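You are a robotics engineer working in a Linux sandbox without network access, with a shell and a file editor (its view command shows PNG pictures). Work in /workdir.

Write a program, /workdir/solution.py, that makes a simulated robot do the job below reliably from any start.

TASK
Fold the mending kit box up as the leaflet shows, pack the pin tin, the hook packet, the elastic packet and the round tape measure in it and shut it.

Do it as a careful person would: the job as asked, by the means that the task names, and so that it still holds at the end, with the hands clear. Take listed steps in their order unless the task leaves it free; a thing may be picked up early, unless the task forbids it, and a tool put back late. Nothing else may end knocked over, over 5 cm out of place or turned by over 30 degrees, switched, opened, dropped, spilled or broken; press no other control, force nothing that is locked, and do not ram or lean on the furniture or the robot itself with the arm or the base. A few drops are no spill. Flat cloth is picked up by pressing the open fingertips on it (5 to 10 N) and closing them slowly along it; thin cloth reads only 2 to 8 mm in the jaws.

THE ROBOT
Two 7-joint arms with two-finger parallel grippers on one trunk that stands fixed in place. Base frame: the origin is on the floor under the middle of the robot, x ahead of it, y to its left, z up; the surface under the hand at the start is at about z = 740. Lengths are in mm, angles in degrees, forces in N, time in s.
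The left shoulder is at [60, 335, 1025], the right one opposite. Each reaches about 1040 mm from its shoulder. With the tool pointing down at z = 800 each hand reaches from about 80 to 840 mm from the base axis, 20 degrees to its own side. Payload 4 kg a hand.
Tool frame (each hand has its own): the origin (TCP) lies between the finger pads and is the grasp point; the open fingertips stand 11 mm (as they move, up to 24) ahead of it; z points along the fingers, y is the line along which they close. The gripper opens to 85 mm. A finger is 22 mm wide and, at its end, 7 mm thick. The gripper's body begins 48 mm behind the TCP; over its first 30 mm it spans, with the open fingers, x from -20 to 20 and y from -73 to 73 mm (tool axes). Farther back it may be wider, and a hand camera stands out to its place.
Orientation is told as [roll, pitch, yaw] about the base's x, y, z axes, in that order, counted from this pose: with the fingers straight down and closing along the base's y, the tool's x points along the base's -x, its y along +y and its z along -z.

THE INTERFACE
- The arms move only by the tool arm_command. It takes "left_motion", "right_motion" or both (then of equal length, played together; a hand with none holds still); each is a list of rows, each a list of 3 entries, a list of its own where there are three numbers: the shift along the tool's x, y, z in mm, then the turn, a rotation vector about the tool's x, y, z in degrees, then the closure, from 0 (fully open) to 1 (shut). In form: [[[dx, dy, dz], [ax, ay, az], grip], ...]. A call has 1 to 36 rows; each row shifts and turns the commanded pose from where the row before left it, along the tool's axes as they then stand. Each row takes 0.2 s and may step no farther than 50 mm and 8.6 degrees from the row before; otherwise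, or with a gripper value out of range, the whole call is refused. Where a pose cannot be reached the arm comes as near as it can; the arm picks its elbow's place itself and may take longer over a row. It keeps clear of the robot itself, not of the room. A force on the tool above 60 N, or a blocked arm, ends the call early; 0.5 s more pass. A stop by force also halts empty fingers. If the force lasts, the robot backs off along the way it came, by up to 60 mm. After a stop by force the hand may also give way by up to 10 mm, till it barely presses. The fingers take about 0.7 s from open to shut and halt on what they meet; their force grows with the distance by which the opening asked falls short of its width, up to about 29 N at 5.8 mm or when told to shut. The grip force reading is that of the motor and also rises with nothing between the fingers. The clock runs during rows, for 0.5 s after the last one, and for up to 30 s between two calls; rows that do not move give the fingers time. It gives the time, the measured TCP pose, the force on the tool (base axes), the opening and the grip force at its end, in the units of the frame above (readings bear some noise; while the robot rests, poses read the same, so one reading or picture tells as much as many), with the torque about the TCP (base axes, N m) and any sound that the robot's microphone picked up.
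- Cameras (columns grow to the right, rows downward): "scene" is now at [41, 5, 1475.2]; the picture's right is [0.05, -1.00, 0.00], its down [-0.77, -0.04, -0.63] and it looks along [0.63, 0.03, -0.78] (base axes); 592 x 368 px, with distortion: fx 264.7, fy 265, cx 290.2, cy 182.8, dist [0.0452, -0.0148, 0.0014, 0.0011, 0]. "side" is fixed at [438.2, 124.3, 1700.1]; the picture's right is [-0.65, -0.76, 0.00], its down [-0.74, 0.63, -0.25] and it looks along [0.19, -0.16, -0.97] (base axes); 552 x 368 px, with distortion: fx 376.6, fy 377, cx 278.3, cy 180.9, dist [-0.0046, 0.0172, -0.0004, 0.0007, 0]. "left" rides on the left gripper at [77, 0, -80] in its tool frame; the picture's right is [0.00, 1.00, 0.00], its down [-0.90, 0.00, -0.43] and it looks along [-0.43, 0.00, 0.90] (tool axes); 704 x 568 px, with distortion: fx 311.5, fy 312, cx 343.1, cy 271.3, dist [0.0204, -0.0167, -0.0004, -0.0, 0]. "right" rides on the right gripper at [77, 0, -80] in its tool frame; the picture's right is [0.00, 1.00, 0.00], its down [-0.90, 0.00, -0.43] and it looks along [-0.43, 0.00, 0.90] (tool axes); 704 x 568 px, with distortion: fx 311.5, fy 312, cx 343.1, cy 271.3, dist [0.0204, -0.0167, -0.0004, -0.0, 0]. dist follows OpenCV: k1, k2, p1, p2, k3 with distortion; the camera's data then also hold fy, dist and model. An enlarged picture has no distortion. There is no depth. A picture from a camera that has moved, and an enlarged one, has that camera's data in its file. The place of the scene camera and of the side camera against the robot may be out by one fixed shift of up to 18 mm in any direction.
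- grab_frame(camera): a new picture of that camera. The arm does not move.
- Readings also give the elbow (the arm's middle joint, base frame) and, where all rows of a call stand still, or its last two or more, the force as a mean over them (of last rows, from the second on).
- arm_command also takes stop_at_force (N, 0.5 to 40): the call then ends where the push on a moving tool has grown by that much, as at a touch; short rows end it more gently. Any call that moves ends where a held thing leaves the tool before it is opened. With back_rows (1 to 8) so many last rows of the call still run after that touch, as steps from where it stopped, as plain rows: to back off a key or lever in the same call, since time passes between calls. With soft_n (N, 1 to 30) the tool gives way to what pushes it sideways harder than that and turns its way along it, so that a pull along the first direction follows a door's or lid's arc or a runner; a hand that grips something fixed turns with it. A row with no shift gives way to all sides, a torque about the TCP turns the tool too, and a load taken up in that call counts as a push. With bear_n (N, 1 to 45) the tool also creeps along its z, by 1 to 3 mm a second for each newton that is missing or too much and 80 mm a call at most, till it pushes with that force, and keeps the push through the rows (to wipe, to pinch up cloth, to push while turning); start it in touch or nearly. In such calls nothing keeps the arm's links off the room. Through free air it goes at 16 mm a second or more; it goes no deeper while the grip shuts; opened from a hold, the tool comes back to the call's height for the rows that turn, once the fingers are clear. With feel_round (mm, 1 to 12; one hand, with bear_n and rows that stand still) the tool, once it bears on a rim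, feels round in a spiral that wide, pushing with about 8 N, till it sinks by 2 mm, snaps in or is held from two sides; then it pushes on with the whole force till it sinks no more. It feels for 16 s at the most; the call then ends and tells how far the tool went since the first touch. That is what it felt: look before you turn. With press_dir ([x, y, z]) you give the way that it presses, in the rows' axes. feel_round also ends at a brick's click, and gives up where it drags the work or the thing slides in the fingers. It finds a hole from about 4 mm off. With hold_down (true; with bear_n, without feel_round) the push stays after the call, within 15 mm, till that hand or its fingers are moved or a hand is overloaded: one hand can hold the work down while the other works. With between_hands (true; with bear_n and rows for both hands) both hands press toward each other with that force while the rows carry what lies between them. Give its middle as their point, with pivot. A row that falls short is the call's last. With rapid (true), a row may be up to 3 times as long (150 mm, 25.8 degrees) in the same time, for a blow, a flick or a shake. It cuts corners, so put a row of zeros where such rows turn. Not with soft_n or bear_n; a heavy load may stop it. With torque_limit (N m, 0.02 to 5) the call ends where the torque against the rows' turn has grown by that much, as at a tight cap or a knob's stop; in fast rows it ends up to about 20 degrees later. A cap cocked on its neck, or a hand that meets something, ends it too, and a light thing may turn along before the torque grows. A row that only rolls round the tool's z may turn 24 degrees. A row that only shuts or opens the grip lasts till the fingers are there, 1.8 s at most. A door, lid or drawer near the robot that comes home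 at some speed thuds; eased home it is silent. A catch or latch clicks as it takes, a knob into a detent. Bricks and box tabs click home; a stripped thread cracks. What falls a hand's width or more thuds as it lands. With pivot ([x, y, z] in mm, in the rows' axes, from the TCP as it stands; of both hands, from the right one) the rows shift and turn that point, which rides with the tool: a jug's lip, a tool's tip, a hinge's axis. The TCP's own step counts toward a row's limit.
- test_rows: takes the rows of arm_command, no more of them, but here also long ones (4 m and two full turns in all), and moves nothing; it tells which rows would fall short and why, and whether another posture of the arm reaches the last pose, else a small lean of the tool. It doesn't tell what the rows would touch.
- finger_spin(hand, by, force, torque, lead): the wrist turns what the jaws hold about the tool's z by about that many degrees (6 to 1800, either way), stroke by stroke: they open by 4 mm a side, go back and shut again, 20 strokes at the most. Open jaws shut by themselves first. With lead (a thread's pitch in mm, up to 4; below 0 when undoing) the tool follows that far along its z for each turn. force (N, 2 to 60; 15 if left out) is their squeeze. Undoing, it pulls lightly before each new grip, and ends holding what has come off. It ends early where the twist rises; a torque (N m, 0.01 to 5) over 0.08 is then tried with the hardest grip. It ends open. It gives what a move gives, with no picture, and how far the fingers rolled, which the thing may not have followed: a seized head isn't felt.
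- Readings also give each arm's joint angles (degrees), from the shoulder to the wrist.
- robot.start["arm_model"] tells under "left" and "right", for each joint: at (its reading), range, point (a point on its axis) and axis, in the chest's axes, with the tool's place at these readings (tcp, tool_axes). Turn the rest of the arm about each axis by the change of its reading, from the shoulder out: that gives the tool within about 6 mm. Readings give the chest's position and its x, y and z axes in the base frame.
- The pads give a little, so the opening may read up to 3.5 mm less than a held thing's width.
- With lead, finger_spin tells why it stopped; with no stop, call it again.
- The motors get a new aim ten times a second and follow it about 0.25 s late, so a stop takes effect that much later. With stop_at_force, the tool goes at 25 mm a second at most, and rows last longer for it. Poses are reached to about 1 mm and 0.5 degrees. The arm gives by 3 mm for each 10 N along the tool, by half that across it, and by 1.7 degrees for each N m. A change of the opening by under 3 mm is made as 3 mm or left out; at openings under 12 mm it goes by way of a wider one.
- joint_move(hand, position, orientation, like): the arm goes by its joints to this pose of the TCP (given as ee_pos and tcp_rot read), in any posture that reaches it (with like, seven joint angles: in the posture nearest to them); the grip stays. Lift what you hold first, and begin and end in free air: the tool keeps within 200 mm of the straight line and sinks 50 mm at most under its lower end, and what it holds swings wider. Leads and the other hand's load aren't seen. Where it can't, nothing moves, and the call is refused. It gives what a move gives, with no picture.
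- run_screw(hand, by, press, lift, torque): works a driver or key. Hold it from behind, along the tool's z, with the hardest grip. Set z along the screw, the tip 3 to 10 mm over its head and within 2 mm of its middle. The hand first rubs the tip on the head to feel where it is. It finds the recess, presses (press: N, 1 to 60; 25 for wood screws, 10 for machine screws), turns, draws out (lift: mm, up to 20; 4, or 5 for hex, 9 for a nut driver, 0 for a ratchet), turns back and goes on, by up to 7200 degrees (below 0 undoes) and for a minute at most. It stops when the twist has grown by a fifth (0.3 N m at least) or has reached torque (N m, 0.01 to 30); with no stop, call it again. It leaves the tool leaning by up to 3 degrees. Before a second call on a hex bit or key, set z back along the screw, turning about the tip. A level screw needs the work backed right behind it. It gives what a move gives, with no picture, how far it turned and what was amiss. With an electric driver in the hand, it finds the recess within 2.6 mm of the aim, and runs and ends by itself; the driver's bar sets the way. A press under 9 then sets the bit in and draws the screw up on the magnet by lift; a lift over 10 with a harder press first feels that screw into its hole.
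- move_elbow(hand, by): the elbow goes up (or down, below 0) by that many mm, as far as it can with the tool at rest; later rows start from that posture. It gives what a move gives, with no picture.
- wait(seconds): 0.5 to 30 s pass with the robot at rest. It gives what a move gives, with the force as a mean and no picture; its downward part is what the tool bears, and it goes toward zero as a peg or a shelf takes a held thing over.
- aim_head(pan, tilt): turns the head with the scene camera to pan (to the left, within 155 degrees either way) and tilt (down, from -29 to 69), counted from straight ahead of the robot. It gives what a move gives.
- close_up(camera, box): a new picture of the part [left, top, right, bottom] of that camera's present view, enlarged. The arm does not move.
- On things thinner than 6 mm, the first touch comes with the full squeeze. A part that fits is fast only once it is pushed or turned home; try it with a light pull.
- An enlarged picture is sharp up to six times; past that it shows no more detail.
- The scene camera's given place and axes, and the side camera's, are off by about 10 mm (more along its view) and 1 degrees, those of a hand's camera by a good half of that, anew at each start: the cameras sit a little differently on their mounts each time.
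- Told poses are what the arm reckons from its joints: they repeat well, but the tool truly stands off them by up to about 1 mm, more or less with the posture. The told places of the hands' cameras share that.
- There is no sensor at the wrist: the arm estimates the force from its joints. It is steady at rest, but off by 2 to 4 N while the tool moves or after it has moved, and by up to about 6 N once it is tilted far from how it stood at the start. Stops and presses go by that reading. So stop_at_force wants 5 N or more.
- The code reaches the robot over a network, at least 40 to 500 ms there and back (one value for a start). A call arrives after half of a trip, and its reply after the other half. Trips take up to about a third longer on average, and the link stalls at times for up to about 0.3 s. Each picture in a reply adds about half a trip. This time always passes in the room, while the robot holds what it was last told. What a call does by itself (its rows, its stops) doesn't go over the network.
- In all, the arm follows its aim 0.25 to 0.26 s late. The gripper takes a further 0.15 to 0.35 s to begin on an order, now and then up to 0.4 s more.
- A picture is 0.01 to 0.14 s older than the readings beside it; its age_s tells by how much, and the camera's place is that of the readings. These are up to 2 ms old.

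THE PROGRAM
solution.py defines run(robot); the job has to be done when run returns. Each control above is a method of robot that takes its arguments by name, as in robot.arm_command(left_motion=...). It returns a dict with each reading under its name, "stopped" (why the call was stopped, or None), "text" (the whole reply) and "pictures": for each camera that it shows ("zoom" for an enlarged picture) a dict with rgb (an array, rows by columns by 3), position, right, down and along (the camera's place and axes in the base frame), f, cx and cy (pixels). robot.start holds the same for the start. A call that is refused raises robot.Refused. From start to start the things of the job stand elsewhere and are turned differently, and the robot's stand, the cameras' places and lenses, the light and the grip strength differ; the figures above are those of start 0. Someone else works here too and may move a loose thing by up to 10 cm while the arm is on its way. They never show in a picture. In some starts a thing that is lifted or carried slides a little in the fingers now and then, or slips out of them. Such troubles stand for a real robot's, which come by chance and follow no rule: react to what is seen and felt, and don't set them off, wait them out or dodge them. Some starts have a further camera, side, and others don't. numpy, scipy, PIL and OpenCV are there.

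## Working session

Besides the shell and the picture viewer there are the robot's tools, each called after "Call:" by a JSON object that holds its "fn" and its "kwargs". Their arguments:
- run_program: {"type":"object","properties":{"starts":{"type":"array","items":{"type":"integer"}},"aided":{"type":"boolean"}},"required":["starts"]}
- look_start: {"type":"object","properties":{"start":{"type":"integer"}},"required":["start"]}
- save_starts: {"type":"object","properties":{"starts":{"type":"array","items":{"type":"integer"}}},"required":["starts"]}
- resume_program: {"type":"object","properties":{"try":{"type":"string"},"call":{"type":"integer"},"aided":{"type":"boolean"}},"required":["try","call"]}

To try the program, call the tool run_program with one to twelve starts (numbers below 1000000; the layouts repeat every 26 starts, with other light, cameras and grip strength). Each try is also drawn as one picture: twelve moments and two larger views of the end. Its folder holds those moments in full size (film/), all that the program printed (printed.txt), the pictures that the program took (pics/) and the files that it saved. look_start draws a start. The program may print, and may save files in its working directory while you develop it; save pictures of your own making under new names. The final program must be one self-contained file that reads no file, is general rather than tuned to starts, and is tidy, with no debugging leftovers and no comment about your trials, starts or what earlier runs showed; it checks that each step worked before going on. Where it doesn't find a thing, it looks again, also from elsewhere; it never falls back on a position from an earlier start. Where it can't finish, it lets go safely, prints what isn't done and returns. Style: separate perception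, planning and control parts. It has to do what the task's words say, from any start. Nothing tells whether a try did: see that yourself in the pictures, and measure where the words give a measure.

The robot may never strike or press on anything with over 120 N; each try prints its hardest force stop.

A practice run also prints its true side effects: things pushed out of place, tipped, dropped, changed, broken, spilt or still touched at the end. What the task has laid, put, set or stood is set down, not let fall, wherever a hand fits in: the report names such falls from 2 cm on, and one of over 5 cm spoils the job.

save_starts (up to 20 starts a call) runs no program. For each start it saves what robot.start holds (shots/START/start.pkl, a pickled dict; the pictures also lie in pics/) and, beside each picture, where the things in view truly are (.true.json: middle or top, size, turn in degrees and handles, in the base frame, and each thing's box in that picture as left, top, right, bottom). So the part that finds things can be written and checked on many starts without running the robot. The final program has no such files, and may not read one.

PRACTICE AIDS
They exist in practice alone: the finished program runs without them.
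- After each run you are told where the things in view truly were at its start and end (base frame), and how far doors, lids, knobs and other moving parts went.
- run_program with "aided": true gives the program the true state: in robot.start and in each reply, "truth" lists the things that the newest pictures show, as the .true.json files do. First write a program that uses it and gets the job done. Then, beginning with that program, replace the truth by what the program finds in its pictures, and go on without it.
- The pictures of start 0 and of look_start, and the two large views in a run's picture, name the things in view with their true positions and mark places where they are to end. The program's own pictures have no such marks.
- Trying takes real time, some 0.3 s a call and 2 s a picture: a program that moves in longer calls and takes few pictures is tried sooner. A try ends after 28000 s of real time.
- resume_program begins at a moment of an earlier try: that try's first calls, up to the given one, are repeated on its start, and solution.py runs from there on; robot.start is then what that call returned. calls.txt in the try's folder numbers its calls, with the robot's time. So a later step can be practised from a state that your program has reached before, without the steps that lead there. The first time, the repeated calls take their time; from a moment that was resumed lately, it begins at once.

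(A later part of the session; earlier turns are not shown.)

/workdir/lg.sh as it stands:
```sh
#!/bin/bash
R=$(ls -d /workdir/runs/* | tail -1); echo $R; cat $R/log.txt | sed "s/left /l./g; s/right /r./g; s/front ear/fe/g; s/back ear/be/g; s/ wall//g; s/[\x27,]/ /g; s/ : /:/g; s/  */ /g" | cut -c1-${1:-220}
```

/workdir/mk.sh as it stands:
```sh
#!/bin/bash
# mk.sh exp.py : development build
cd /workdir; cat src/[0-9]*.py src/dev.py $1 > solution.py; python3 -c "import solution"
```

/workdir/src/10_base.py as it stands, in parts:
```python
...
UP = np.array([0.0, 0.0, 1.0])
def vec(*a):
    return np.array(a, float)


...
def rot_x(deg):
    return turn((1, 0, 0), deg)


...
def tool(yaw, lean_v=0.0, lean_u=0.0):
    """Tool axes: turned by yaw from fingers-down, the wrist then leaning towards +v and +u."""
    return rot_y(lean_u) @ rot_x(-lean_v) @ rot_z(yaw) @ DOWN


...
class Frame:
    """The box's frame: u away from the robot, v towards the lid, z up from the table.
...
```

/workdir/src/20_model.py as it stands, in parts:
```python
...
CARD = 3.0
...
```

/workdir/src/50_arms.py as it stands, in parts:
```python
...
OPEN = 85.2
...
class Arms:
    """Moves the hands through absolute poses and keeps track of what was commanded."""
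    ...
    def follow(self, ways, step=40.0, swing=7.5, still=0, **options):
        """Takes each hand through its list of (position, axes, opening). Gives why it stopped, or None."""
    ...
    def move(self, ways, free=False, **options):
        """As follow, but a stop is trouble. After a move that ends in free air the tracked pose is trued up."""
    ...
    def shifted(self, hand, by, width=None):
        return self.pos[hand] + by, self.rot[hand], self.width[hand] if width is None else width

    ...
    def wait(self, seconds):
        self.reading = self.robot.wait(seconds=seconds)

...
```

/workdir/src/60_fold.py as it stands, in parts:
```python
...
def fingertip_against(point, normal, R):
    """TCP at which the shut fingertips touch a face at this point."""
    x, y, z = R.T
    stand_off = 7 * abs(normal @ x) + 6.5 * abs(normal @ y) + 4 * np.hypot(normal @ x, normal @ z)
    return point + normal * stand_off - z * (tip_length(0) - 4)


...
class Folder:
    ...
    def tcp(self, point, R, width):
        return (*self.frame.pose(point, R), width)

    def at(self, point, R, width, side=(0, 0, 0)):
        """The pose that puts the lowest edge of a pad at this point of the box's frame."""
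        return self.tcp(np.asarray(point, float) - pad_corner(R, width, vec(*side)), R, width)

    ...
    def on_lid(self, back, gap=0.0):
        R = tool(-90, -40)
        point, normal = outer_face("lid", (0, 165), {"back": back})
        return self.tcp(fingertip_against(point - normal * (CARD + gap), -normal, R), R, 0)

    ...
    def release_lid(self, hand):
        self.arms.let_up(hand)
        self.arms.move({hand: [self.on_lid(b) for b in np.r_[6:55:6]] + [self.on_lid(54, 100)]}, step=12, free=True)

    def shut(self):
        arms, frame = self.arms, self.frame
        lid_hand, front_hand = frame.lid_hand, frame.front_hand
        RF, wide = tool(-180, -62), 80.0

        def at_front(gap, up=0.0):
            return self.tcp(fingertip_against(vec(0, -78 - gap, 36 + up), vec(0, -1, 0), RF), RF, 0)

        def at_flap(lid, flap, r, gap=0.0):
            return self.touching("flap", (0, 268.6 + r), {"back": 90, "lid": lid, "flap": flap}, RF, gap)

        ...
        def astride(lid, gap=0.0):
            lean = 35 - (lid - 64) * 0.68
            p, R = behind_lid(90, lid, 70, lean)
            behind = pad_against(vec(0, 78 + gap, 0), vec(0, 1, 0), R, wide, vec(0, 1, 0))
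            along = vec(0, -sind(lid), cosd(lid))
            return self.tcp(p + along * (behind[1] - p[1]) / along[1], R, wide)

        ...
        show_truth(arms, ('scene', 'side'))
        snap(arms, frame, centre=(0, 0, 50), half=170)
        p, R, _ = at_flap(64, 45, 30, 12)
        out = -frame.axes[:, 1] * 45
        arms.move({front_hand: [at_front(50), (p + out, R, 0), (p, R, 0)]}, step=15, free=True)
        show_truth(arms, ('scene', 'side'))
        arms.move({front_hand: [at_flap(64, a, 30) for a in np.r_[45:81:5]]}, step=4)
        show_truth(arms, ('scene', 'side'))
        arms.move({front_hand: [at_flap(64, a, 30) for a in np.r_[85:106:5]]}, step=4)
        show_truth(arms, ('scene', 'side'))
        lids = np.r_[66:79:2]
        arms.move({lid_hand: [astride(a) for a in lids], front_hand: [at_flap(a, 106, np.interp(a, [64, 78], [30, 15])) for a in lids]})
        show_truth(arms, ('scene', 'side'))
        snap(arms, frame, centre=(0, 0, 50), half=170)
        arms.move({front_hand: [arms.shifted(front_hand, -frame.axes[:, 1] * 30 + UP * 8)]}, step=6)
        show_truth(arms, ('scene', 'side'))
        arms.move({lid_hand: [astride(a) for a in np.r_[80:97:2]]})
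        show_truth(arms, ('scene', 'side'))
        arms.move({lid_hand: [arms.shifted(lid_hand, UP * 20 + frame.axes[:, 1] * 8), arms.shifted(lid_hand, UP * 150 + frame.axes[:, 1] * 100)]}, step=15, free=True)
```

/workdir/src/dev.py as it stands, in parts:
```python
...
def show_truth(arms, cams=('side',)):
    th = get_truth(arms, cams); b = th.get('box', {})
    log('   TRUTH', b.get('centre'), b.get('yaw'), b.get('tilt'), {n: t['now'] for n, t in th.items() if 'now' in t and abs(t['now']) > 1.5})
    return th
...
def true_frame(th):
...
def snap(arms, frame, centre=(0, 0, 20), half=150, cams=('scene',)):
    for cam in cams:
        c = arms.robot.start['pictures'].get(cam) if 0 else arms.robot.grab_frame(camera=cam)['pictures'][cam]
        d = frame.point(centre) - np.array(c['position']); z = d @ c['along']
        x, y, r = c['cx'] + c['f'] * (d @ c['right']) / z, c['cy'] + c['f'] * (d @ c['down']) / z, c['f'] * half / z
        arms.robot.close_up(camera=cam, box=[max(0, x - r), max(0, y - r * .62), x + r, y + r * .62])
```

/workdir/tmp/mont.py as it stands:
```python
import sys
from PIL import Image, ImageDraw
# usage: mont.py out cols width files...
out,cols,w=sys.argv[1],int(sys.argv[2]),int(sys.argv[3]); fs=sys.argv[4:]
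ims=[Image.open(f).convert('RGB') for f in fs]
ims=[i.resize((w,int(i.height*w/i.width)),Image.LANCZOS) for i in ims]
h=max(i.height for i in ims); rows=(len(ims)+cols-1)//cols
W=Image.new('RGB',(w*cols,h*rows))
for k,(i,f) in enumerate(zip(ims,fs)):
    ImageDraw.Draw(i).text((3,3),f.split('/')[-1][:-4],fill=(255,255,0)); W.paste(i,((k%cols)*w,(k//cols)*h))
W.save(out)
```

```bash
cd /workdir; awk '$2>372 && $2<386' runs/027*/calls.txt
python3 - <<'EOF'
s=open('src/60_fold.py').read()
s=s.replace('''+ [self.on_lid(54, 100)]}, step=12, free=True)
''','''+ [self.on_lid(54, 100)]}, step=12, free=True)

    def set_level(self, hand):
        def on_floor(tilt, gap=0.0):
            R, Q = tool(-90, tilt * 0.4), rot_x(-tilt)
            return self.tcp(fingertip_against(vec(0, 76.5, 0) + Q @ vec(0, -85, CARD + gap), Q @ UP, R), R, 0)

        self.arms.move({hand: [self.at((0, 50, 190), tool(-90, 20), 0)]}, free=True)
        self.arms.move({hand: [on_floor(a) for a in np.r_[48:-1:-6]]}, step=12)
        show_truth(self.arms, ('side', 'scene'))
        self.arms.move({hand: [on_floor(0, 15), on_floor(0, 130)]}, step=25, free=True)
''')
s=s.replace('''        arms.move({lid_hand: [arms.shifted(lid_hand, UP * 20 + frame''','''        arms.move({lid_hand: [arms.shifted(lid_hand, UP * 3, OPEN)]})
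        arms.move({lid_hand: [arms.shifted(lid_hand, UP * 20 + frame''')
open('src/60_fold.py','w').write(s)
EOF
cat > exp.py <<'EOF'
def run(robot):
    arms = Arms(robot); f = Frame(573, 4, -6, 1, 740.); k = Folder(arms, f)
    L, F = f.lid_hand, f.front_hand
    k.set_level(F)
    arms.move({F: [k.at((0, -150, 160), tool(-180, -40), 0)]}, free=True)
    k.frame = true_frame(show_truth(arms, ('side', 'scene')))
    k.shut()
    show_truth(arms, ('scene', 'side'))
    arms.wait(25)
    show_truth(arms, ('scene', 'side'))
    snap(arms, f, centre=(0, 0, 50), half=150)
EOF
./mk.sh exp.py
```

```text
244 372.6 s arm_command
245 374.9 s arm_command
246 376.6 s arm_command
247 380.8 s arm_command
248 380.9 s grab_frame
249 381.0 s grab_frame
250 381.1 s grab_frame
251 381.2 s close_up
252 384.6 s arm_command
```

Call:
{"fn": "resume_program", "kwargs": {"try": "027_start19", "call": 247, "aided": true}}

```text
start 19: the program crashed; ended at 384 s after 1 calls; force stops 0; side effects: none; picture: runs/028_start19/film.png
truly, at the start (base frame, mm): mending kit box middle [567.0, 6.0, 741.0], turned -4.0 degrees; pin tin middle [607.0, -267.0, 749.0], turned -136.0 degrees; mending kit box inside top [567.0, 8.0, 743.0], turned -4.0 degrees; hook packet middle [570.0, -367.0, 749.0], turned -100.0 degrees; elastic packet middle [680.0, 417.0, 749.0], turned -139.0 degrees; round tape measure middle [546.0, 451.0, 749.0], turned 98.0 degrees; mending kit box left lid wing middle [480.0, 213.0, 741.0], turned to 0.0 degrees (shut 90.0, open 0.0); mending kit box lid middle [580.0, 203.0, 741.0], turned to 0.0 degrees (shut 90.0, open 0.0); mending kit box lid flap middle [586.0, 295.0, 741.0], turned to 0.0 degrees (shut 90.0, open 0.0); mending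 kit box inner wall middle [557.0, -150.0, 741.0], turned to 0.0 degrees (shut 90.0, open 0.0); mending kit box left back ear middle [463.0, 114.0, 741.0], turned to 0.0 degrees (shut 90.0, open 0.0); mending kit box wall top middle [559.0, -122.0, 741.0], turned to -0.0 degrees (shut 90.0, open 0.0); mending kit box back wall middle [574.0, 107.0, 741.0], turned to -0.0 degrees (shut 90.0, open 0.0); mending kit box front wall middle [560.0, -95.0, 741.0], turned to -0.0 degrees (shut 90.0, open 0.0); mending kit box left front ear middle [450.0, -89.0, 741.0], turned to -0.0 degrees (shut 90.0, open 0.0); mending kit box right lid wing middle [681.0, 200.0, 741.0], turned to 0.0 degrees (shut 90.0, open 0.0)
truly, at the end (base frame, mm): mending kit box middle [574.0, 18.0, 784.0], turned -6.0 degrees; pin tin middle [607.0, -267.0, 749.0], turned -136.0 degrees; mending kit box inside top [575.0, 20.0, 785.0], turned -6.0 degrees; hook packet middle [570.0, -367.0, 749.0], turned -100.0 degrees; elastic packet middle [680.0, 417.0, 749.0], turned -139.0 degrees; round tape measure middle [546.0, 451.0, 749.0], turned 98.0 degrees; mending kit box wall top middle [571.0, -15.0, 866.0], turned to 90.6 degrees (shut 90.0, open 0.0); mending kit box inner wall middle [570.0, -25.0, 844.0], turned to 88.5 degrees (shut 90.0, open 0.0); mending kit box front wall middle [569.0, -31.0, 848.0], turned to 89.4 degrees (shut 90.0, open 0.0); mending kit box right front ear middle [626.0, -35.0, 846.0], turned to 89.6 degrees (shut 90.0, open 0.0); mending kit box left side middle [490.0, 41.0, 805.0], turned to 89.8 degrees (shut 90.0, open 0.0); mending kit box right side middle [662.0, 23.0, 805.0], turned to 90.0 degrees (shut 90.0, open 0.0); mending kit box right back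 ear middle [641.0, 87.0, 763.0], turned to 87.2 degrees (shut 90.0, open 0.0); mending kit box left back ear middle [523.0, 100.0, 762.0], turned to 85.1 degrees (shut 90.0, open 0.0); mending kit box back wall middle [583.0, 106.0, 741.0], turned to 34.1 degrees (shut 90.0, open 0.0); mending kit box lid flap middle [602.0, 284.0, 757.0], turned to 52.2 degrees (shut 90.0, open 0.0)
truly, parts that move: mending kit box left lid wing turns from 90 (shut) to 0 (open) degrees: 0 at the start, 0 to 158.3 on the way, 92 at the end; mending kit box lid turns from 90 (shut) to 0 (open) degrees: 0 at the start, -0.5 to 10 on the way, -0 at the end; mending kit box lid flap turns from 90 (shut) to 0 (open) degrees: 0 at the start, 0 to 94.6 on the way, 52.2 at the end; mending kit box inner wall turns from 90 (shut) to 0 (open) degrees: 0 at the start, 0 to 88.5 on the way, 88.5 at the end; mending kit box left back ear turns from 90 (shut) to 0 (open) degrees: 0 at the start, 0 to 85.8 on the way, 85.1 at the end; mending kit box wall top turns from 90 (shut) to 0 (open) degrees: -0 at the start, -0 to 92.2 on the way, 90.6 at the end; mending kit box back wall turns from 90 (shut) to 0 (open) degrees: -0 at the start, -1.5 to 39.6 on the way, 34.1 at the end; mending kit box front wall turns from 90 (shut) to 0 (open) degrees: -0 at the start, -0 to 90.4 on the way, 89.4 at the end
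Traceback (most recent call last):
  File "solution.py", line 585, in run
    k.set_level(F)
    ~~~~~~~~~~~^^^
  File "solution.py", line 480, in set_level
    self.arms.move({hand: [self.at((0, 50, 190), tool(-90, 20), 0)]}, free=True)
    ~~~~~~~~~~~~~~^^^^^^^^^^^^^^^^^^^^^^^^^^^^^^^^^^^^^^^^^^^^^^^^^^^^^^^^^^^^^^
  File "solution.py", line 237, in move
    raise Trouble(why)
<run_path>.Trouble: right hand out of reach, approached as far as the arm can: row 9 (row 9: joint 4, 6 at its end (1 is at the shoulder); short by 6.0 mm and 5.0 degrees)
```

```bash
cd /workdir; ./lg.sh 230; python3 tmp/mont.py tmp/m.png 2 700 runs/027*/pics/*zoom.png runs/028*/pics/*zoom.png; ls runs/02[78]*/pics/*zoom.png
```

```text
/workdir/runs/028_start19
t384 r [578 50 951] e[-0.6 -2.8 -5.0] F[0 0 -1] w0 [ r.hand out of reach approached as far as the arm can: row 9 (row 9: joint 4 6 at its end (1 is at the shoulder); short by 6.0 mm and 5.0 degrees ]
runs/027_start19/pics/230_zoom.png
runs/027_start19/pics/291_zoom.png
runs/027_start19/pics/303_zoom.png
runs/027_start19/pics/317_zoom.pngTraceback (most recent call last):
  File "/workdir/tmp/mont.py", line 5, in <module>
    ims=[Image.open(f).convert('RGB') for f in fs]
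         ~~~~~~~~~~^^^
    fp = builtins.open(filename, "rb")
FileNotFoundError: [Errno 2] No such file or directory: 'runs/028*/pics/*zoom.png'
```

```bash
cd /workdir; python3 - <<'EOF'
s=open('src/60_fold.py').read()
i=s.index('    def set_level'); j=s.index('    def shut')
s=s[:i]+'''    def set_level(self, hand):
        R = tool(-90, -15)

        def on_rim(tilt, gap=0.0):
            return self.at(vec(0, 76.5, 0) + rot_x(-tilt) @ vec(0, -76.5 - 80, 52 + gap), R, 0)

        self.arms.move({hand: [on_rim(48, 10)]}, free=True)
        self.arms.move({hand: [on_rim(a) for a in np.r_[48:-1:-6]]}, step=12)
        show_truth(self.arms, ('side', 'scene'))
        self.arms.move({hand: [on_rim(0, 15), on_rim(0, 90)]}, step=25, free=True)

'''+s[j:]
open('src/60_fold.py','w').write(s)
EOF
./mk.sh exp.py
```

```text
(no output)
```

Call:
{"fn": "resume_program", "kwargs": {"try": "027_start19", "call": 247, "aided": true}}

```text
start 19: the program ran to its end; ended at 456 s after 49 calls; force stops 0; side effects: none; picture: runs/029_start19/film.png
truly, at the start (base frame, mm): mending kit box middle [567.0, 6.0, 741.0], turned -4.0 degrees; pin tin middle [607.0, -267.0, 749.0], turned -136.0 degrees; mending kit box inside top [567.0, 8.0, 743.0], turned -4.0 degrees; hook packet middle [570.0, -367.0, 749.0], turned -100.0 degrees; elastic packet middle [680.0, 417.0, 749.0], turned -139.0 degrees; round tape measure middle [546.0, 451.0, 749.0], turned 98.0 degrees; mending kit box left lid wing middle [480.0, 213.0, 741.0], turned to 0.0 degrees (shut 90.0, open 0.0); mending kit box lid middle [580.0, 203.0, 741.0], turned to 0.0 degrees (shut 90.0, open 0.0); mending kit box lid flap middle [586.0, 295.0, 741.0], turned to 0.0 degrees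 (shut 90.0, open 0.0); mending kit box inner wall middle [557.0, -150.0, 741.0], turned to 0.0 degrees (shut 90.0, open 0.0); mending kit box left back ear middle [463.0, 114.0, 741.0], turned to 0.0 degrees (shut 90.0, open 0.0); mending kit box wall top middle [559.0, -122.0, 741.0], turned to -0.0 degrees (shut 90.0, open 0.0); mending kit box back wall middle [574.0, 107.0, 741.0], turned to -0.0 degrees (shut 90.0, open 0.0); mending kit box front wall middle [560.0, -95.0, 741.0], turned to -0.0 degrees (shut 90.0, open 0.0); mending kit box left front ear middle [450.0, -89.0, 741.0], turned to -0.0 degrees (shut 90.0, open 0.0); mending kit box right lid wing middle [681.0, 200.0, 741.0], turned to 0.0 degrees (shut 90.0, open 0.0)
truly, at the end (base frame, mm): mending kit box middle [571.0, 0.0, 742.0], turned -6.0 degrees; pin tin middle [607.0, -267.0, 749.0], turned -136.0 degrees; mending kit box inside top [572.0, 1.0, 743.0], turned -6.0 degrees; hook packet middle [570.0, -367.0, 749.0], turned -100.0 degrees; elastic packet middle [680.0, 417.0, 749.0], turned -139.0 degrees; round tape measure middle [546.0, 451.0, 749.0], turned 98.0 degrees; mending kit box wall top middle [564.0, -74.0, 790.0], turned to 90.6 degrees (shut 90.0, open 0.0); mending kit box front wall middle [564.0, -77.0, 766.0], turned to 89.4 degrees (shut 90.0, open 0.0); mending kit box inner wall middle [565.0, -70.0, 766.0], turned to 88.5 degrees (shut 90.0, open 0.0); mending kit box lid flap middle [578.0, 62.0, 932.0], turned to 44.4 degrees (shut 90.0, open 0.0); mending kit box right front ear middle [621.0, -79.0, 766.0], turned to 89.6 degrees (shut 90.0, open 0.0); mending kit box lid middle [581.0, 92.0, 850.0], turned to 49.6 degrees (shut 90.0, open 0.0); mending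 kit box right lid wing middle [660.0, 65.0, 850.0], turned to 90.7 degrees (shut 90.0, open 0.0); mending kit box left lid wing middle [498.0, 81.0, 850.0], turned to 91.9 degrees (shut 90.0, open 0.0); mending kit box right side middle [658.0, -9.0, 766.0], turned to 90.0 degrees (shut 90.0, open 0.0); mending kit box left side middle [485.0, 8.0, 766.0], turned to 89.8 degrees (shut 90.0, open 0.0)
truly, parts that move: mending kit box left lid wing turns from 90 (shut) to 0 (open) degrees: 0 at the start, 0 to 92 on the way, 91.9 at the end; mending kit box lid turns from 90 (shut) to 0 (open) degrees: 0 at the start, 0 to 86.8 on the way, 49.6 at the end; mending kit box lid flap turns from 90 (shut) to 0 (open) degrees: 0 at the start, 0 to 93 on the way, 44.4 at the end; mending kit box inner wall turns from 90 (shut) to 0 (open) degrees: 0 at the start, 0 to 88.5 on the way, 88.5 at the end; mending kit box left back ear turns from 90 (shut) to 0 (open) degrees: 0 at the start, 0 to 90 on the way, 90 at the end; mending kit box wall top turns from 90 (shut) to 0 (open) degrees: -0 at the start, -0 to 90.6 on the way, 90.6 at the end; mending kit box back wall turns from 90 (shut) to 0 (open) degrees: -0 at the start, -0 to 90.5 on the way, 90.5 at the end; mending kit box front wall turns from 90 (shut) to 0 (open) degrees: -0 at the start, -0 to 89.4 on the way, 89.4 at the end
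```

```bash
cd /workdir; ./lg.sh 230; python3 tmp/mont.py tmp/m.png 2 700 runs/027*/pics/230_zoom.png runs/029*/pics/*zoom.png; ls runs/029*/pics/*zoom.png
```

```text
/workdir/runs/029_start19
t382 r [576 24 924] e[0.6 -0.7 0.0] F[1 1 0] w0 
t386 r [565 -73 818] e[-0.1 -0.3 0.0] F[-1 1 0] w0 
 TRUTH [573.0 5.0 741.0] -6.0 0 { wall top:90.6 front:89.4 inner:88.5 r.fe:89.6 l.side:89.8 r.side:90.0 r.be:87.2 l.be:85.4 lid flap:52.2 back:36.3}
t388 r [564 -73 908] e[-0.4 -0.0 0.4] F[1 1 -2] w0 
t392 r [556 -161 918] e[0.0 -0.3 -0.5] F[1 2 -1] w0 
 TRUTH [573.0 5.0 741.0] -6.0 0 { wall top:90.6 lid flap:52.2 front:89.4 inner:88.5 r.fe:89.6 l.side:89.8 r.side:90.0 r.lid wing:90.8 l.lid wing:92.0}
t393 r [559 -127 886] e[-0.4 -0.1 0.4] F[2 2 0] w0 
t395 r [563 -97 785] e[0.4 0.6 -0.9] F[1 0 -1] w0 
t397 l [607 328 934] e[0.2 -0.2 0.5] F[1 -1 -3] w80 
t399 l [600 258 785] e[0.1 -0.3 1.7] F[1 2 1] w80 
t406 l [577 44 858] e[0.4 0.4 1.2] F[1 2 0] w80 
 TRUTH [573.0 4.0 744.0] -6.0 2 { lid:42.2 wall top:90.6 front:89.4 inner:88.5 r.fe:89.6 r.lid wing:90.8 l.lid wing:92.0 lid flap:52.2 back:90.5 r.be:90.0 l.be:90.0}
t410 l [579 57 812] e[0.5 0.1 1.0] F[1 2 -1] w80 
 TRUTH [573.0 3.0 742.0] -6.0 0 { wall top:90.6 front:89.4 inner:88.5 lid:60.4 back:90.5 r.fe:89.6 lid flap:52.1 r.be:90.1 l.be:90.0 r.lid wing:90.7 l.lid wing:92.0}
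t414 r [562 -100 872] e[-0.3 -0.1 -0.7] F[2 0 0] w0 
 TRUTH [572.0 0.0 741.0] -6.0 0 { lid flap:52.1 lid:59.5 back:90.5 r.be:90.0 l.be:90.0 wall top:90.6 r.lid wing:90.7 l.lid wing:92.0 front:89.4 inner:88.5 r.side:90.0}
t416 r [564 -88 842] e[0.3 -0.6 -0.2] F[1 -1 2] w0 
 TRUTH [573.0 7.0 742.0] -6.0 0 { lid flap:74.1 lid:64.5 back:90.3 wall top:90.6 r.be:89.8 front:89.4 l.be:89.8 inner:88.5 r.lid wing:90.7 l.lid wing:92.0 l.fe:89.6}
t418 r [564 -78 835] e[0.1 -1.0 0.3] F[1 -3 2] w0 
 TRUTH [573.0 7.0 741.0] -6.0 0 { lid flap:93.0 lid:66.3 wall top:90.6 back:89.0 front:89.4 inner:88.5 r.be:89.5 l.be:89.5 l.fe:89.6 r.fe:89.6 r.lid wing:90.7}
t420 l [579 52 806] e[1.1 0.7 4.3] F[0 4 4] w81 r [563 -84 815] e[-0.3 -0.6 0.8] F[2 0 3] w0 
 TRUTH [573.0 6.0 741.0] -6.0 0 { lid flap:91.1 wall top:90.6 lid:74.4 back:89.0 front:89.4 inner:88.5 r.be:89.5 l.fe:89.6 l.be:89.5 r.fe:89.6 r.lid wing:90.7}
t423 r [561 -114 821] e[0.3 -0.5 -1.0] F[2 2 -2] w0 
 TRUTH [573.0 5.0 741.0] -6.0 0 { lid:75.6 lid flap:53.3 back:90.5 wall top:90.6 front:89.4 r.be:90.0 inner:88.5 l.be:90.0 r.fe:89.6 l.fe:89.6 r.lid wing:90.7}
t425 l [578 44 795] e[1.0 -2.9 8.1] F[-2 1 10] w82 
 TRUTH [573.0 3.0 741.0] -6.0 0 { lid:86.8 lid flap:25.7 back:90.4 wall top:90.6 front:89.4 r.be:89.9 inner:88.5 l.be:89.9 l.fe:89.6 r.fe:89.6 r.lid wing:90.7}
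t427 l [579 46 794] e[1.5 -0.5 3.7] F[0 0 6] w86 
t430 l [588 146 941] e[0.0 0.5 0.5] F[1 -1 -1] w85 
 TRUTH [571.0 0.0 742.0] -6.0 0 { wall top:90.6 front:89.4 inner:88.5 lid flap:44.4 r.fe:89.6 l.fe:89.6 lid:49.6 r.lid wing:90.7 l.lid wing:91.9 r.side:90.0}
 TRUTH [571.0 0.0 742.0] -6.0 0 { wall top:90.6 front:89.4 inner:88.5 lid flap:44.4 r.fe:89.6 l.fe:89.6 lid:49.6 r.lid wing:90.7 l.lid wing:91.9 r.side:90.0}
runs/029_start19/pics/312_zoom.png
runs/029_start19/pics/326_zoom.png
runs/029_start19/pics/342_zoom.png
```

View /workdir/tmp/m.png

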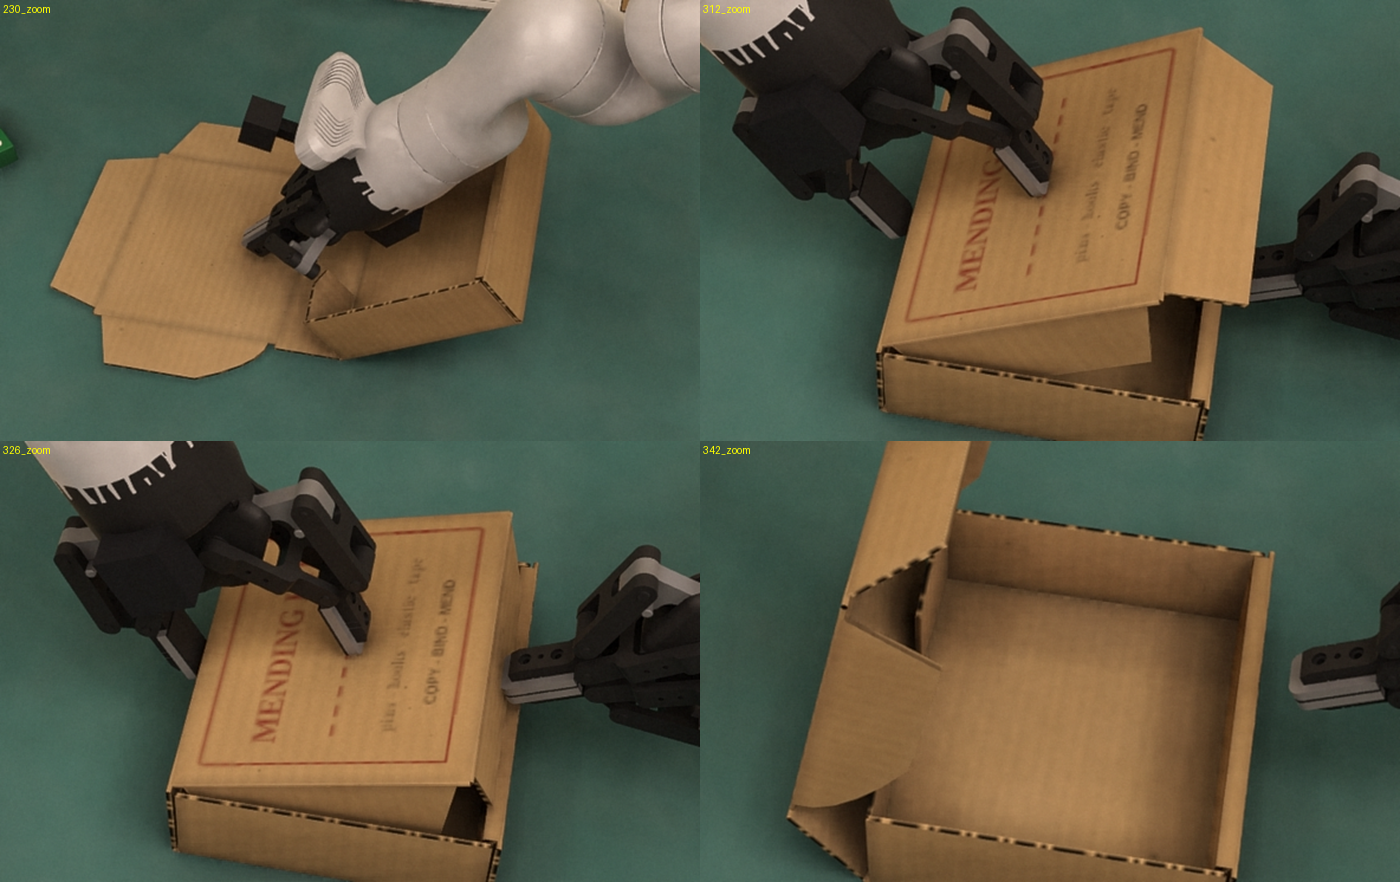

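```bash
cd /workdir; python3 - <<'EOF'
s=open('src/60_fold.py').read()
s=s.replace("[at_flap(64, a, 30) for a in np.r_[85:106:5]]","[at_flap(64, a, 30, -(a - 80) / 5) for a in np.r_[85:106:5]]")
s=s.replace("at_flap(a, 106, np.interp(a, [64, 78], [30, 15]))","at_flap(a, 106, np.interp(a, [64, 78], [30, 16]), -5)")
s=s.replace("vec(0, 78 + gap, 0)","vec(0, 76.5 + gap, 0)")
open('src/60_fold.py','w').write(s)
EOF
./mk.sh exp.py
```

```text
(no output)
```

Call:
{"fn": "resume_program", "kwargs": {"try": "027_start19", "call": 247, "aided": true}}

```text
start 19: the program ran to its end; ended at 456 s after 49 calls; force stops 0; side effects: none; picture: runs/030_start19/film.png
truly, at the start (base frame, mm): mending kit box middle [567.0, 6.0, 741.0], turned -4.0 degrees; pin tin middle [607.0, -267.0, 749.0], turned -136.0 degrees; mending kit box inside top [567.0, 8.0, 743.0], turned -4.0 degrees; hook packet middle [570.0, -367.0, 749.0], turned -100.0 degrees; elastic packet middle [680.0, 417.0, 749.0], turned -139.0 degrees; round tape measure middle [546.0, 451.0, 749.0], turned 98.0 degrees; mending kit box left lid wing middle [480.0, 213.0, 741.0], turned to 0.0 degrees (shut 90.0, open 0.0); mending kit box lid middle [580.0, 203.0, 741.0], turned to 0.0 degrees (shut 90.0, open 0.0); mending kit box lid flap middle [586.0, 295.0, 741.0], turned to 0.0 degrees (shut 90.0, open 0.0); mending kit box inner wall middle [557.0, -150.0, 741.0], turned to 0.0 degrees (shut 90.0, open 0.0); mending kit box left back ear middle [463.0, 114.0, 741.0], turned to 0.0 degrees (shut 90.0, open 0.0); mending kit box wall top middle [559.0, -122.0, 741.0], turned to -0.0 degrees (shut 90.0, open 0.0); mending kit box back wall middle [574.0, 107.0, 741.0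], turned to -0.0 degrees (shut 90.0, open 0.0); mending kit box front wall middle [560.0, -95.0, 741.0], turned to -0.0 degrees (shut 90.0, open 0.0); mending kit box left front ear middle [450.0, -89.0, 741.0], turned to -0.0 degrees (shut 90.0, open 0.0); mending kit box right lid wing middle [681.0, 200.0, 741.0], turned to 0.0 degrees (shut 90.0, open 0.0)
truly, at the end (base frame, mm): mending kit box middle [572.0, -1.0, 741.0], turned -6.0 degrees; pin tin middle [607.0, -267.0, 749.0], turned -136.0 degrees; hook packet middle [570.0, -367.0, 749.0], turned -100.0 degrees; elastic packet middle [680.0, 417.0, 749.0], turned -139.0 degrees; round tape measure middle [546.0, 451.0, 749.0], turned 98.0 degrees; mending kit box lid flap middle [566.0, -63.0, 810.0], turned to 89.4 degrees (shut 90.0, open 0.0); mending kit box wall top middle [565.0, -74.0, 790.0], turned to 90.7 degrees (shut 90.0, open 0.0); mending kit box front wall middle [564.0, -77.0, 766.0], turned to 89.4 degrees (shut 90.0, open 0.0); mending kit box inner wall middle [565.0, -70.0, 766.0], turned to 88.5 degrees (shut 90.0, open 0.0); mending kit box right front ear middle [622.0, -79.0, 766.0], turned to 89.6 degrees (shut 90.0, open 0.0); mending kit box lid middle [573.0, 11.0, 810.0], turned to 78.4 degrees (shut 90.0, open 0.0); mending kit box left lid wing middle [491.0, 11.0, 793.0], turned to 91.8 degrees (shut 90.0, open 0.0); mending kit box right lid wing middle [654.0, -6.0, 793.0], turned to 90.6 degrees (shut 90.0, open 0.0); mending kit box left side middle [486.0, 8.0, 766.0], turned to 89.8 degrees (shut 90.0, open 0.0); mending kit box right side middle [658.0, -9.0, 766.0], turned to 90.0 degrees (shut 90.0, open 0.0); mending kit box back wall middle [580.0, 77.0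, 766.0], turned to 85.9 degrees (shut 90.0, open 0.0)
truly, parts that move: mending kit box left lid wing turns from 90 (shut) to 0 (open) degrees: 0 at the start, 0 to 92 on the way, 91.8 at the end; mending kit box lid turns from 90 (shut) to 0 (open) degrees: 0 at the start, 0 to 78.4 on the way, 78.4 at the end; mending kit box lid flap turns from 90 (shut) to 0 (open) degrees: 0 at the start, 0 to 107.8 on the way, 89.4 at the end; mending kit box inner wall turns from 90 (shut) to 0 (open) degrees: 0 at the start, 0 to 88.6 on the way, 88.5 at the end; mending kit box left back ear turns from 90 (shut) to 0 (open) degrees: 0 at the start, 0 to 90 on the way, 89.3 at the end; mending kit box wall top turns from 90 (shut) to 0 (open) degrees: -0 at the start, -0 to 90.7 on the way, 90.7 at the end; mending kit box back wall turns from 90 (shut) to 0 (open) degrees: -0 at the start, -0 to 90.5 on the way, 85.9 at the end; mending kit box front wall turns from 90 (shut) to 0 (open) degrees: -0 at the start, -0 to 89.4 on the way, 89.4 at the end
```

```bash
cd /workdir; ./lg.sh 230 | tail -22; python3 tmp/mont.py tmp/m.png 2 700 $(ls runs/030*/pics/*zoom.png | tail -2)
```

```text
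t396 l [607 328 934] e[-0.1 -0.2 0.6] F[1 0 -3] w80 
t398 l [600 259 785] e[0.7 0.5 1.5] F[2 2 4] w80 
t406 l [577 44 858] e[-0.2 0.1 1.3] F[2 1 0] w80 
 TRUTH [572.0 4.0 744.0] -6.0 2 { lid:42.1 wall top:90.6 front:89.4 inner:88.5 r.fe:89.6 r.lid wing:90.8 l.lid wing:92.0 lid flap:52.2 back:90.5 r.be:90.0 l.be:90.0}
t410 l [578 55 814] e[0.1 -0.7 1.9] F[2 2 -1] w80 
 TRUTH [572.0 2.0 742.0] -6.0 0 { wall top:90.6 front:89.4 inner:88.6 lid:59.9 back:90.5 r.fe:89.6 lid flap:52.1 r.be:90.1 l.be:90.0 r.lid wing:90.8 l.lid wing:92.0}
t413 r [562 -100 872] e[0.3 -0.1 -0.4] F[2 0 -1] w0 
 TRUTH [572.0 -1.0 741.0] -6.0 0 { lid flap:52.1 lid:59.0 back:90.5 r.be:90.0 l.be:90.0 wall top:90.6 r.lid wing:90.7 l.lid wing:92.0 front:89.4 inner:88.6 r.side:90.0}
t416 r [563 -88 842] e[-0.3 -0.4 -0.2] F[2 -1 1] w0 
 TRUTH [572.0 4.0 742.0] -6.0 0 { lid flap:79.0 lid:64.1 back:90.2 wall top:90.6 front:89.4 r.be:89.7 inner:88.6 l.be:89.7 r.lid wing:90.7 r.fe:89.6 l.lid wing:92.0}
t418 r [565 -74 834] e[0.4 -1.8 0.6] F[1 -4 2] w0 
 TRUTH [572.0 4.0 741.0] -6.0 0 { lid flap:107.1 lid:66.9 wall top:90.6 back:88.0 front:89.4 inner:88.6 r.be:89.5 l.be:89.5 r.fe:89.6 r.lid wing:90.7 l.lid wing:92.0}
t421 l [578 50 806] e[0.6 -0.0 4.2] F[-1 4 3] w80 r [565 -79 813] e[0.3 -1.1 -0.5] F[2 -2 0] w0 
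 TRUTH [573.0 4.0 741.0] -6.0 0 { lid flap:107.7 wall top:90.6 lid:74.5 front:89.4 inner:88.6 back:89.3 r.fe:89.6 r.be:89.6 l.be:89.5 r.lid wing:90.7 l.lid wing:92.0}
t423 r [561 -108 822] e[-0.1 -0.3 0.1] F[1 1 -1] w0 
 TRUTH [572.0 2.0 741.0] -6.0 0 { lid:74.6 lid flap:93.2 wall top:90.6 back:89.0 front:89.4 inner:88.6 r.be:89.5 l.be:89.5 r.fe:89.6 l.fe:89.6 r.lid wing:90.7}
t425 l [580 42 809] e[2.4 -3.5 21.5] F[-5 5 25] w86 
 TRUTH [574.0 -1.0 741.0] -6.0 0 { lid:78.4 lid flap:89.3 wall top:90.7 back:85.9 front:89.3 inner:88.5 r.be:89.3 l.be:89.3 l.fe:89.6 r.fe:89.6 r.lid wing:90.7}
t427 l [580 42 809] e[2.5 -3.5 18.9] F[-3 4 22] w86 
t430 l [587 144 942] e[-0.3 0.0 1.6] F[0 0 -1] w85 
 TRUTH [572.0 -1.0 741.0] -6.0 0 { lid flap:89.4 wall top:90.7 front:89.4 inner:88.5 l.fe:89.6 r.fe:89.6 lid:78.4 l.lid wing:91.8 r.lid wing:90.6 l.side:89.8 r.side:90.0}
 TRUTH [572.0 -1.0 741.0] -6.0 0 { lid flap:89.4 wall top:90.7 front:89.4 inner:88.5 l.fe:89.6 r.fe:89.6 lid:78.4 l.lid wing:91.8 r.lid wing:90.6 l.side:89.8 r.side:90.0}
```

```bash
cd /workdir; python3 - <<'EOF'
s=open('src/60_fold.py').read()
s=s.replace('''        show_truth(arms, ('scene', 'side'))
        snap(arms, frame, centre=(0, 0, 50), half=170)
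        arms.move({front_hand: [arms.shifted(front_hand, -frame''','''        show_truth(arms, ('scene', 'side'))
        arms.move({lid_hand: [astride(a) for a in (80, 82, 84, 86)]}, still=1)
        show_truth(arms, ('scene', 'side'))
        snap(arms, frame, centre=(0, 0, 50), half=170)
        arms.move({front_hand: [arms.shifted(front_hand, -frame''')
s=s.replace("for a in np.r_[80:97:2]]","for a in np.r_[88:99:2]]")
open('src/60_fold.py','w').write(s)
EOF
./mk.sh exp.py
```

```text
(no output)
```

Call:
{"fn": "resume_program", "kwargs": {"try": "027_start19", "call": 247, "aided": true}}

```text
start 19: the program crashed; ended at 423 s after 38 calls; force stops 0; side effects: kit box lid is still touched; picture: runs/031_start19/film.png
truly, at the start (base frame, mm): mending kit box middle [567.0, 6.0, 741.0], turned -4.0 degrees; pin tin middle [607.0, -267.0, 749.0], turned -136.0 degrees; mending kit box inside top [567.0, 8.0, 743.0], turned -4.0 degrees; hook packet middle [570.0, -367.0, 749.0], turned -100.0 degrees; elastic packet middle [680.0, 417.0, 749.0], turned -139.0 degrees; round tape measure middle [546.0, 451.0, 749.0], turned 98.0 degrees; mending kit box left lid wing middle [480.0, 213.0, 741.0], turned to 0.0 degrees (shut 90.0, open 0.0); mending kit box lid middle [580.0, 203.0, 741.0], turned to 0.0 degrees (shut 90.0, open 0.0); mending kit box lid flap middle [586.0, 295.0, 741.0], turned to 0.0 degrees (shut 90.0, open 0.0); mending kit box inner wall middle [557.0, -150.0, 741.0], turned to 0.0 degrees (shut 90.0, open 0.0); mending kit box left back ear middle [463.0, 114.0, 741.0], turned to 0.0 degrees (shut 90.0, open 0.0); mending kit box wall top middle [559.0, -122.0, 741.0], turned to -0.0 degrees (shut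 90.0, open 0.0); mending kit box back wall middle [574.0, 107.0, 741.0], turned to -0.0 degrees (shut 90.0, open 0.0); mending kit box front wall middle [560.0, -95.0, 741.0], turned to -0.0 degrees (shut 90.0, open 0.0); mending kit box left front ear middle [450.0, -89.0, 741.0], turned to -0.0 degrees (shut 90.0, open 0.0); mending kit box right lid wing middle [681.0, 200.0, 741.0], turned to 0.0 degrees (shut 90.0, open 0.0)
truly, at the end (base frame, mm): mending kit box middle [570.0, 0.0, 741.0], turned -6.0 degrees; pin tin middle [607.0, -267.0, 749.0], turned -136.0 degrees; hook packet middle [570.0, -367.0, 749.0], turned -100.0 degrees; elastic packet middle [680.0, 417.0, 749.0], turned -139.0 degrees; round tape measure middle [546.0, 451.0, 749.0], turned 98.0 degrees; mending kit box wall top middle [563.0, -73.0, 790.0], turned to 90.6 degrees (shut 90.0, open 0.0); mending kit box lid middle [571.0, 8.0, 798.0], turned to 86.8 degrees (shut 90.0, open 0.0); mending kit box lid flap middle [564.0, -65.0, 786.0], turned to 91.0 degrees (shut 90.0, open 0.0); mending kit box back wall middle [579.0, 77.0, 766.0], turned to 86.9 degrees (shut 90.0, open 0.0); mending kit box front wall middle [562.0, -77.0, 766.0], turned to 89.4 degrees (shut 90.0, open 0.0); mending kit box inner wall middle [563.0, -70.0, 766.0], turned to 88.5 degrees (shut 90.0, open 0.0); mending kit box right back ear middle [637.0, 67.0, 766.0], turned to 89.4 degrees (shut 90.0, open 0.0); mending kit box left back ear middle [520.0, 79.0, 766.0], turned to 89.4 degrees (shut 90.0, open 0.0); mending kit box right front ear middle [620.0, -79.0, 766.0], turned to 89.6 degrees (shut 90.0, open 0.0); mending kit box left front ear middle [506.0, -67.0, 766.0], turned to 89.6 degrees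 (shut 90.0, open 0.0); mending kit box right lid wing middle [652.0, -6.0, 780.0], turned to 90.7 degrees (shut 90.0, open 0.0)
truly, parts that move: mending kit box left lid wing turns from 90 (shut) to 0 (open) degrees: 0 at the start, 0 to 92 on the way, 92 at the end; mending kit box lid turns from 90 (shut) to 0 (open) degrees: 0 at the start, 0 to 86.8 on the way, 86.8 at the end; mending kit box lid flap turns from 90 (shut) to 0 (open) degrees: 0 at the start, 0 to 104.5 on the way, 91 at the end; mending kit box inner wall turns from 90 (shut) to 0 (open) degrees: 0 at the start, 0 to 88.5 on the way, 88.5 at the end; mending kit box left back ear turns from 90 (shut) to 0 (open) degrees: 0 at the start, 0 to 90 on the way, 89.4 at the end; mending kit box wall top turns from 90 (shut) to 0 (open) degrees: -0 at the start, -0 to 90.6 on the way, 90.6 at the end; mending kit box back wall turns from 90 (shut) to 0 (open) degrees: -0 at the start, -0 to 90.5 on the way, 86.9 at the end; mending kit box front wall turns from 90 (shut) to 0 (open) degrees: -0 at the start, -0 to 89.4 on the way, 89.4 at the end
Traceback (most recent call last):
  File "solution.py", line 591, in run
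    k.shut()
    ~~~~~~^^
  File "solution.py", line 538, in shut
    arms.move({front_hand: [arms.shifted(front_hand, -frame.axes[:, 1] * 30 + UP * 8)]}, step=6)
    ~~~~~~~~~^^^^^^^^^^^^^^^^^^^^^^^^^^^^^^^^^^^^^^^^^^^^^^^^^^^^^^^^^^^^^^^^^^^^^^^^^^^^^^^^^^^
  File "solution.py", line 237, in move
    raise Trouble(why)
<run_path>.Trouble: stopped in row 4 (left hand): the held thing left the tool; the commanded pose is now the measured one
```

```bash
cd /workdir; ./lg.sh 230 | tail -16; python3 tmp/mont.py tmp/m.png 2 700 $(ls runs/031*/pics/*zoom.png | tail -2)
```

```text
t399 l [601 257 785] e[-0.2 -0.4 1.9] F[1 2 2] w80 
t406 l [578 43 858] e[0.4 -0.3 1.4] F[1 2 1] w80 
 TRUTH [572.0 4.0 744.0] -6.0 2 { lid:42.2 wall top:90.6 front:89.4 inner:88.5 r.fe:89.6 r.lid wing:90.8 l.lid wing:92.0 lid flap:52.2 back:90.5 r.be:90.0 l.be:90.0}
t409 l [579 55 814] e[0.6 -0.1 1.4] F[2 2 -1] w80 
 TRUTH [572.0 2.0 742.0] -6.0 0 { wall top:90.6 front:89.4 inner:88.5 lid:60.4 back:90.5 r.fe:89.6 lid flap:52.1 r.be:90.0 l.be:90.0 r.lid wing:90.8 l.lid wing:92.0}
t413 r [561 -101 872] e[0.1 -0.6 -0.7] F[2 2 1] w0 
 TRUTH [571.0 0.0 741.0] -6.0 0 { lid flap:52.1 lid:59.6 back:90.5 r.be:90.0 l.be:90.0 wall top:90.6 r.lid wing:90.7 l.lid wing:92.0 front:89.4 inner:88.5 r.side:90.0}
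t416 r [562 -89 842] e[-0.3 -0.9 -0.3] F[1 0 1] w0 
 TRUTH [572.0 5.0 742.0] -6.0 0 { lid flap:76.3 lid:64.1 back:90.3 wall top:90.6 r.be:89.8 front:89.4 inner:88.5 l.be:89.8 r.lid wing:90.7 r.fe:89.6 l.lid wing:92.0}
t418 r [564 -75 834] e[0.3 -1.9 0.4] F[1 -2 3] w0 
 TRUTH [572.0 5.0 741.0] -6.0 0 { lid flap:104.1 lid:66.8 wall top:90.6 back:88.1 front:89.4 inner:88.5 r.be:89.5 l.be:89.5 r.fe:89.6 l.fe:89.6 r.lid wing:90.7}
t420 l [580 51 806] e[1.6 1.1 3.9] F[0 3 3] w80 r [564 -80 812] e[0.1 -1.2 -1.2] F[1 -1 -1] w0 
 TRUTH [572.0 5.0 741.0] -6.0 0 { lid flap:104.5 wall top:90.6 lid:74.8 front:89.4 inner:88.5 back:89.1 r.be:89.5 r.fe:89.6 l.fe:89.6 l.be:89.5 r.lid wing:90.7}
t422 l [580 49 803] e[2.2 1.6 6.9] F[0 6 8] w82 
 TRUTH [573.0 5.0 741.0] -6.0 0 { wall top:90.6 lid flap:99.4 lid:81.1 front:89.4 inner:88.5 back:87.5 r.be:89.4 r.fe:89.6 l.fe:89.6 l.be:89.4 r.lid wing:90.7}
t423 r [562 -93 818] e[2.1 15.1 -3.6] F[1 3 1] w0 stopped in row 4 (l.hand): the held thing l.the tool; the commanded pose is now the measured one 
```

```bash
cd /workdir; tail -1 runs/031*/calls.txt; cp exp.py tmp/exp031.py; cat > exp.py <<'EOF'
def run(robot):
    arms = Arms(robot); f = true_frame(show_truth(arms, ('side', 'scene'))); k = Folder(arms, f)
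    L, F = f.lid_hand, f.front_hand
    arms.follow({F: [arms.shifted(F, -f.axes[:, 1] * 40 + UP * 20)]}, step=8)
    arms.follow({L: [arms.shifted(L, UP * 3 + f.axes[:, 1] * 2, OPEN)]}, step=8)
    arms.follow({L: [arms.shifted(L, UP * 20 + f.axes[:, 1] * 8), arms.shifted(L, UP * 150 + f.axes[:, 1] * 100)]}, step=15)
    show_truth(arms, ('scene', 'side'))
    arms.wait(15)
    show_truth(arms, ('scene', 'side'))
    R = tool(-180, -20)
    arms.move({F: [k.at((0, -110, 130), R, 0), k.at((0, -50, 110), R, 0)]}, free=True)
    arms.move({F: [k.at((0, -50, 80), R, 0), k.at((0, -50, 40), R, 0)]}, step=5)
    show_truth(arms, ('scene', 'side'))
    arms.wait(5)
    arms.move({F: [k.at((0, -50, 60), R, 0)]}, step=6)
    arms.move({F: [k.at((0, -200, 200), R, 0)]}, step=30)
    for _ in range(3):
        show_truth(arms, ('scene', 'side'))
        arms.wait(25)
    show_truth(arms, ('scene', 'side'))
    snap(arms, f, centre=(0, 0, 50), half=150)
EOF
./mk.sh exp.py
```

```text
285 423.4 s arm_command
```

Call:
{"fn": "resume_program", "kwargs": {"try": "031_start19", "call": 285, "aided": true}}

```text
start 19: the program ran to its end; ended at 538 s after 30 calls; force stops 0; side effects: none; picture: runs/032_start19/film.png
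truly, at the start (base frame, mm): mending kit box middle [567.0, 6.0, 741.0], turned -4.0 degrees; pin tin middle [607.0, -267.0, 749.0], turned -136.0 degrees; mending kit box inside top [567.0, 8.0, 743.0], turned -4.0 degrees; hook packet middle [570.0, -367.0, 749.0], turned -100.0 degrees; elastic packet middle [680.0, 417.0, 749.0], turned -139.0 degrees; round tape measure middle [546.0, 451.0, 749.0], turned 98.0 degrees; mending kit box left lid wing middle [480.0, 213.0, 741.0], turned to 0.0 degrees (shut 90.0, open 0.0); mending kit box lid middle [580.0, 203.0, 741.0], turned to 0.0 degrees (shut 90.0, open 0.0); mending kit box lid flap middle [586.0, 295.0, 741.0], turned to 0.0 degrees (shut 90.0, open 0.0); mending kit box inner wall middle [557.0, -150.0, 741.0], turned to 0.0 degrees (shut 90.0, open 0.0); mending kit box left back ear middle [463.0, 114.0, 741.0], turned to 0.0 degrees (shut 90.0, open 0.0); mending kit box wall top middle [559.0, -122.0, 741.0], turned to -0.0 degrees (shut 90.0, open 0.0); mending kit box back wall middle [574.0, 107.0, 741.0], turned to -0.0 degrees (shut 90.0, open 0.0); mending kit box front wall middle [560.0, -95.0, 741.0], turned to -0.0 degrees (shut 90.0, open 0.0); mending kit box left front ear middle [450.0, -89.0, 741.0], turned to -0.0 degrees (shut 90.0, open 0.0); mending kit box right lid wing middle [681.0, 200.0, 741.0], turned to 0.0 degrees (shut 90.0, open 0.0)
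truly, at the end (base frame, mm): mending kit box middle [571.0, 0.0, 742.0], turned -6.0 degrees; pin tin middle [607.0, -267.0, 749.0], turned -136.0 degrees; mending kit box inside top [571.0, 1.0, 743.0], turned -6.0 degrees; hook packet middle [570.0, -367.0, 749.0], turned -100.0 degrees; elastic packet middle [680.0, 417.0, 749.0], turned -139.0 degrees; round tape measure middle [546.0, 451.0, 749.0], turned 98.0 degrees; mending kit box back wall middle [579.0, 77.0, 766.0], turned to 87.6 degrees (shut 90.0, open 0.0); mending kit box right back ear middle [637.0, 66.0, 766.0], turned to 89.4 degrees (shut 90.0, open 0.0); mending kit box left back ear middle [520.0, 79.0, 766.0], turned to 89.4 degrees (shut 90.0, open 0.0); mending kit box lid middle [571.0, 7.0, 787.0], turned to 95.0 degrees (shut 90.0, open 0.0); mending kit box wall top middle [563.0, -73.0, 790.0], turned to 90.6 degrees (shut 90.0, open 0.0); mending kit box front wall middle [562.0, -77.0, 766.0], turned to 89.4 degrees (shut 90.0, open 0.0); mending kit box inner wall middle [563.0, -70.0, 766.0], turned to 88.6 degrees (shut 90.0, open 0.0); mending kit box lid flap middle [564.0, -65.0, 764.0], turned to 84.6 degrees (shut 90.0, open 0.0); mending kit box right front ear middle [620.0, -79.0, 766.0], turned to 89.6 degrees (shut 90.0, open 0.0); mending kit box right lid wing middle [652.0, -4.0, 768.0], turned to 90.2 degrees (shut 90.0, open 0.0)
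truly, parts that move: mending kit box left lid wing turns from 90 (shut) to 0 (open) degrees: 0 at the start, 0 to 92 on the way, 91.3 at the end; mending kit box lid turns from 90 (shut) to 0 (open) degrees: 0 at the start, 0 to 95.1 on the way, 95 at the end; mending kit box lid flap turns from 90 (shut) to 0 (open) degrees: 0 at the start, 0 to 104.5 on the way, 84.6 at the end; mending kit box inner wall turns from 90 (shut) to 0 (open) degrees: 0 at the start, 0 to 88.6 on the way, 88.6 at the end; mending kit box left back ear turns from 90 (shut) to 0 (open) degrees: 0 at the start, 0 to 90 on the way, 89.4 at the end; mending kit box wall top turns from 90 (shut) to 0 (open) degrees: -0 at the start, -0 to 90.6 on the way, 90.6 at the end; mending kit box back wall turns from 90 (shut) to 0 (open) degrees: -0 at the start, -0 to 90.5 on the way, 87.6 at the end; mending kit box front wall turns from 90 (shut) to 0 (open) degrees: -0 at the start, -0 to 89.4 on the way, 89.4 at the end
```

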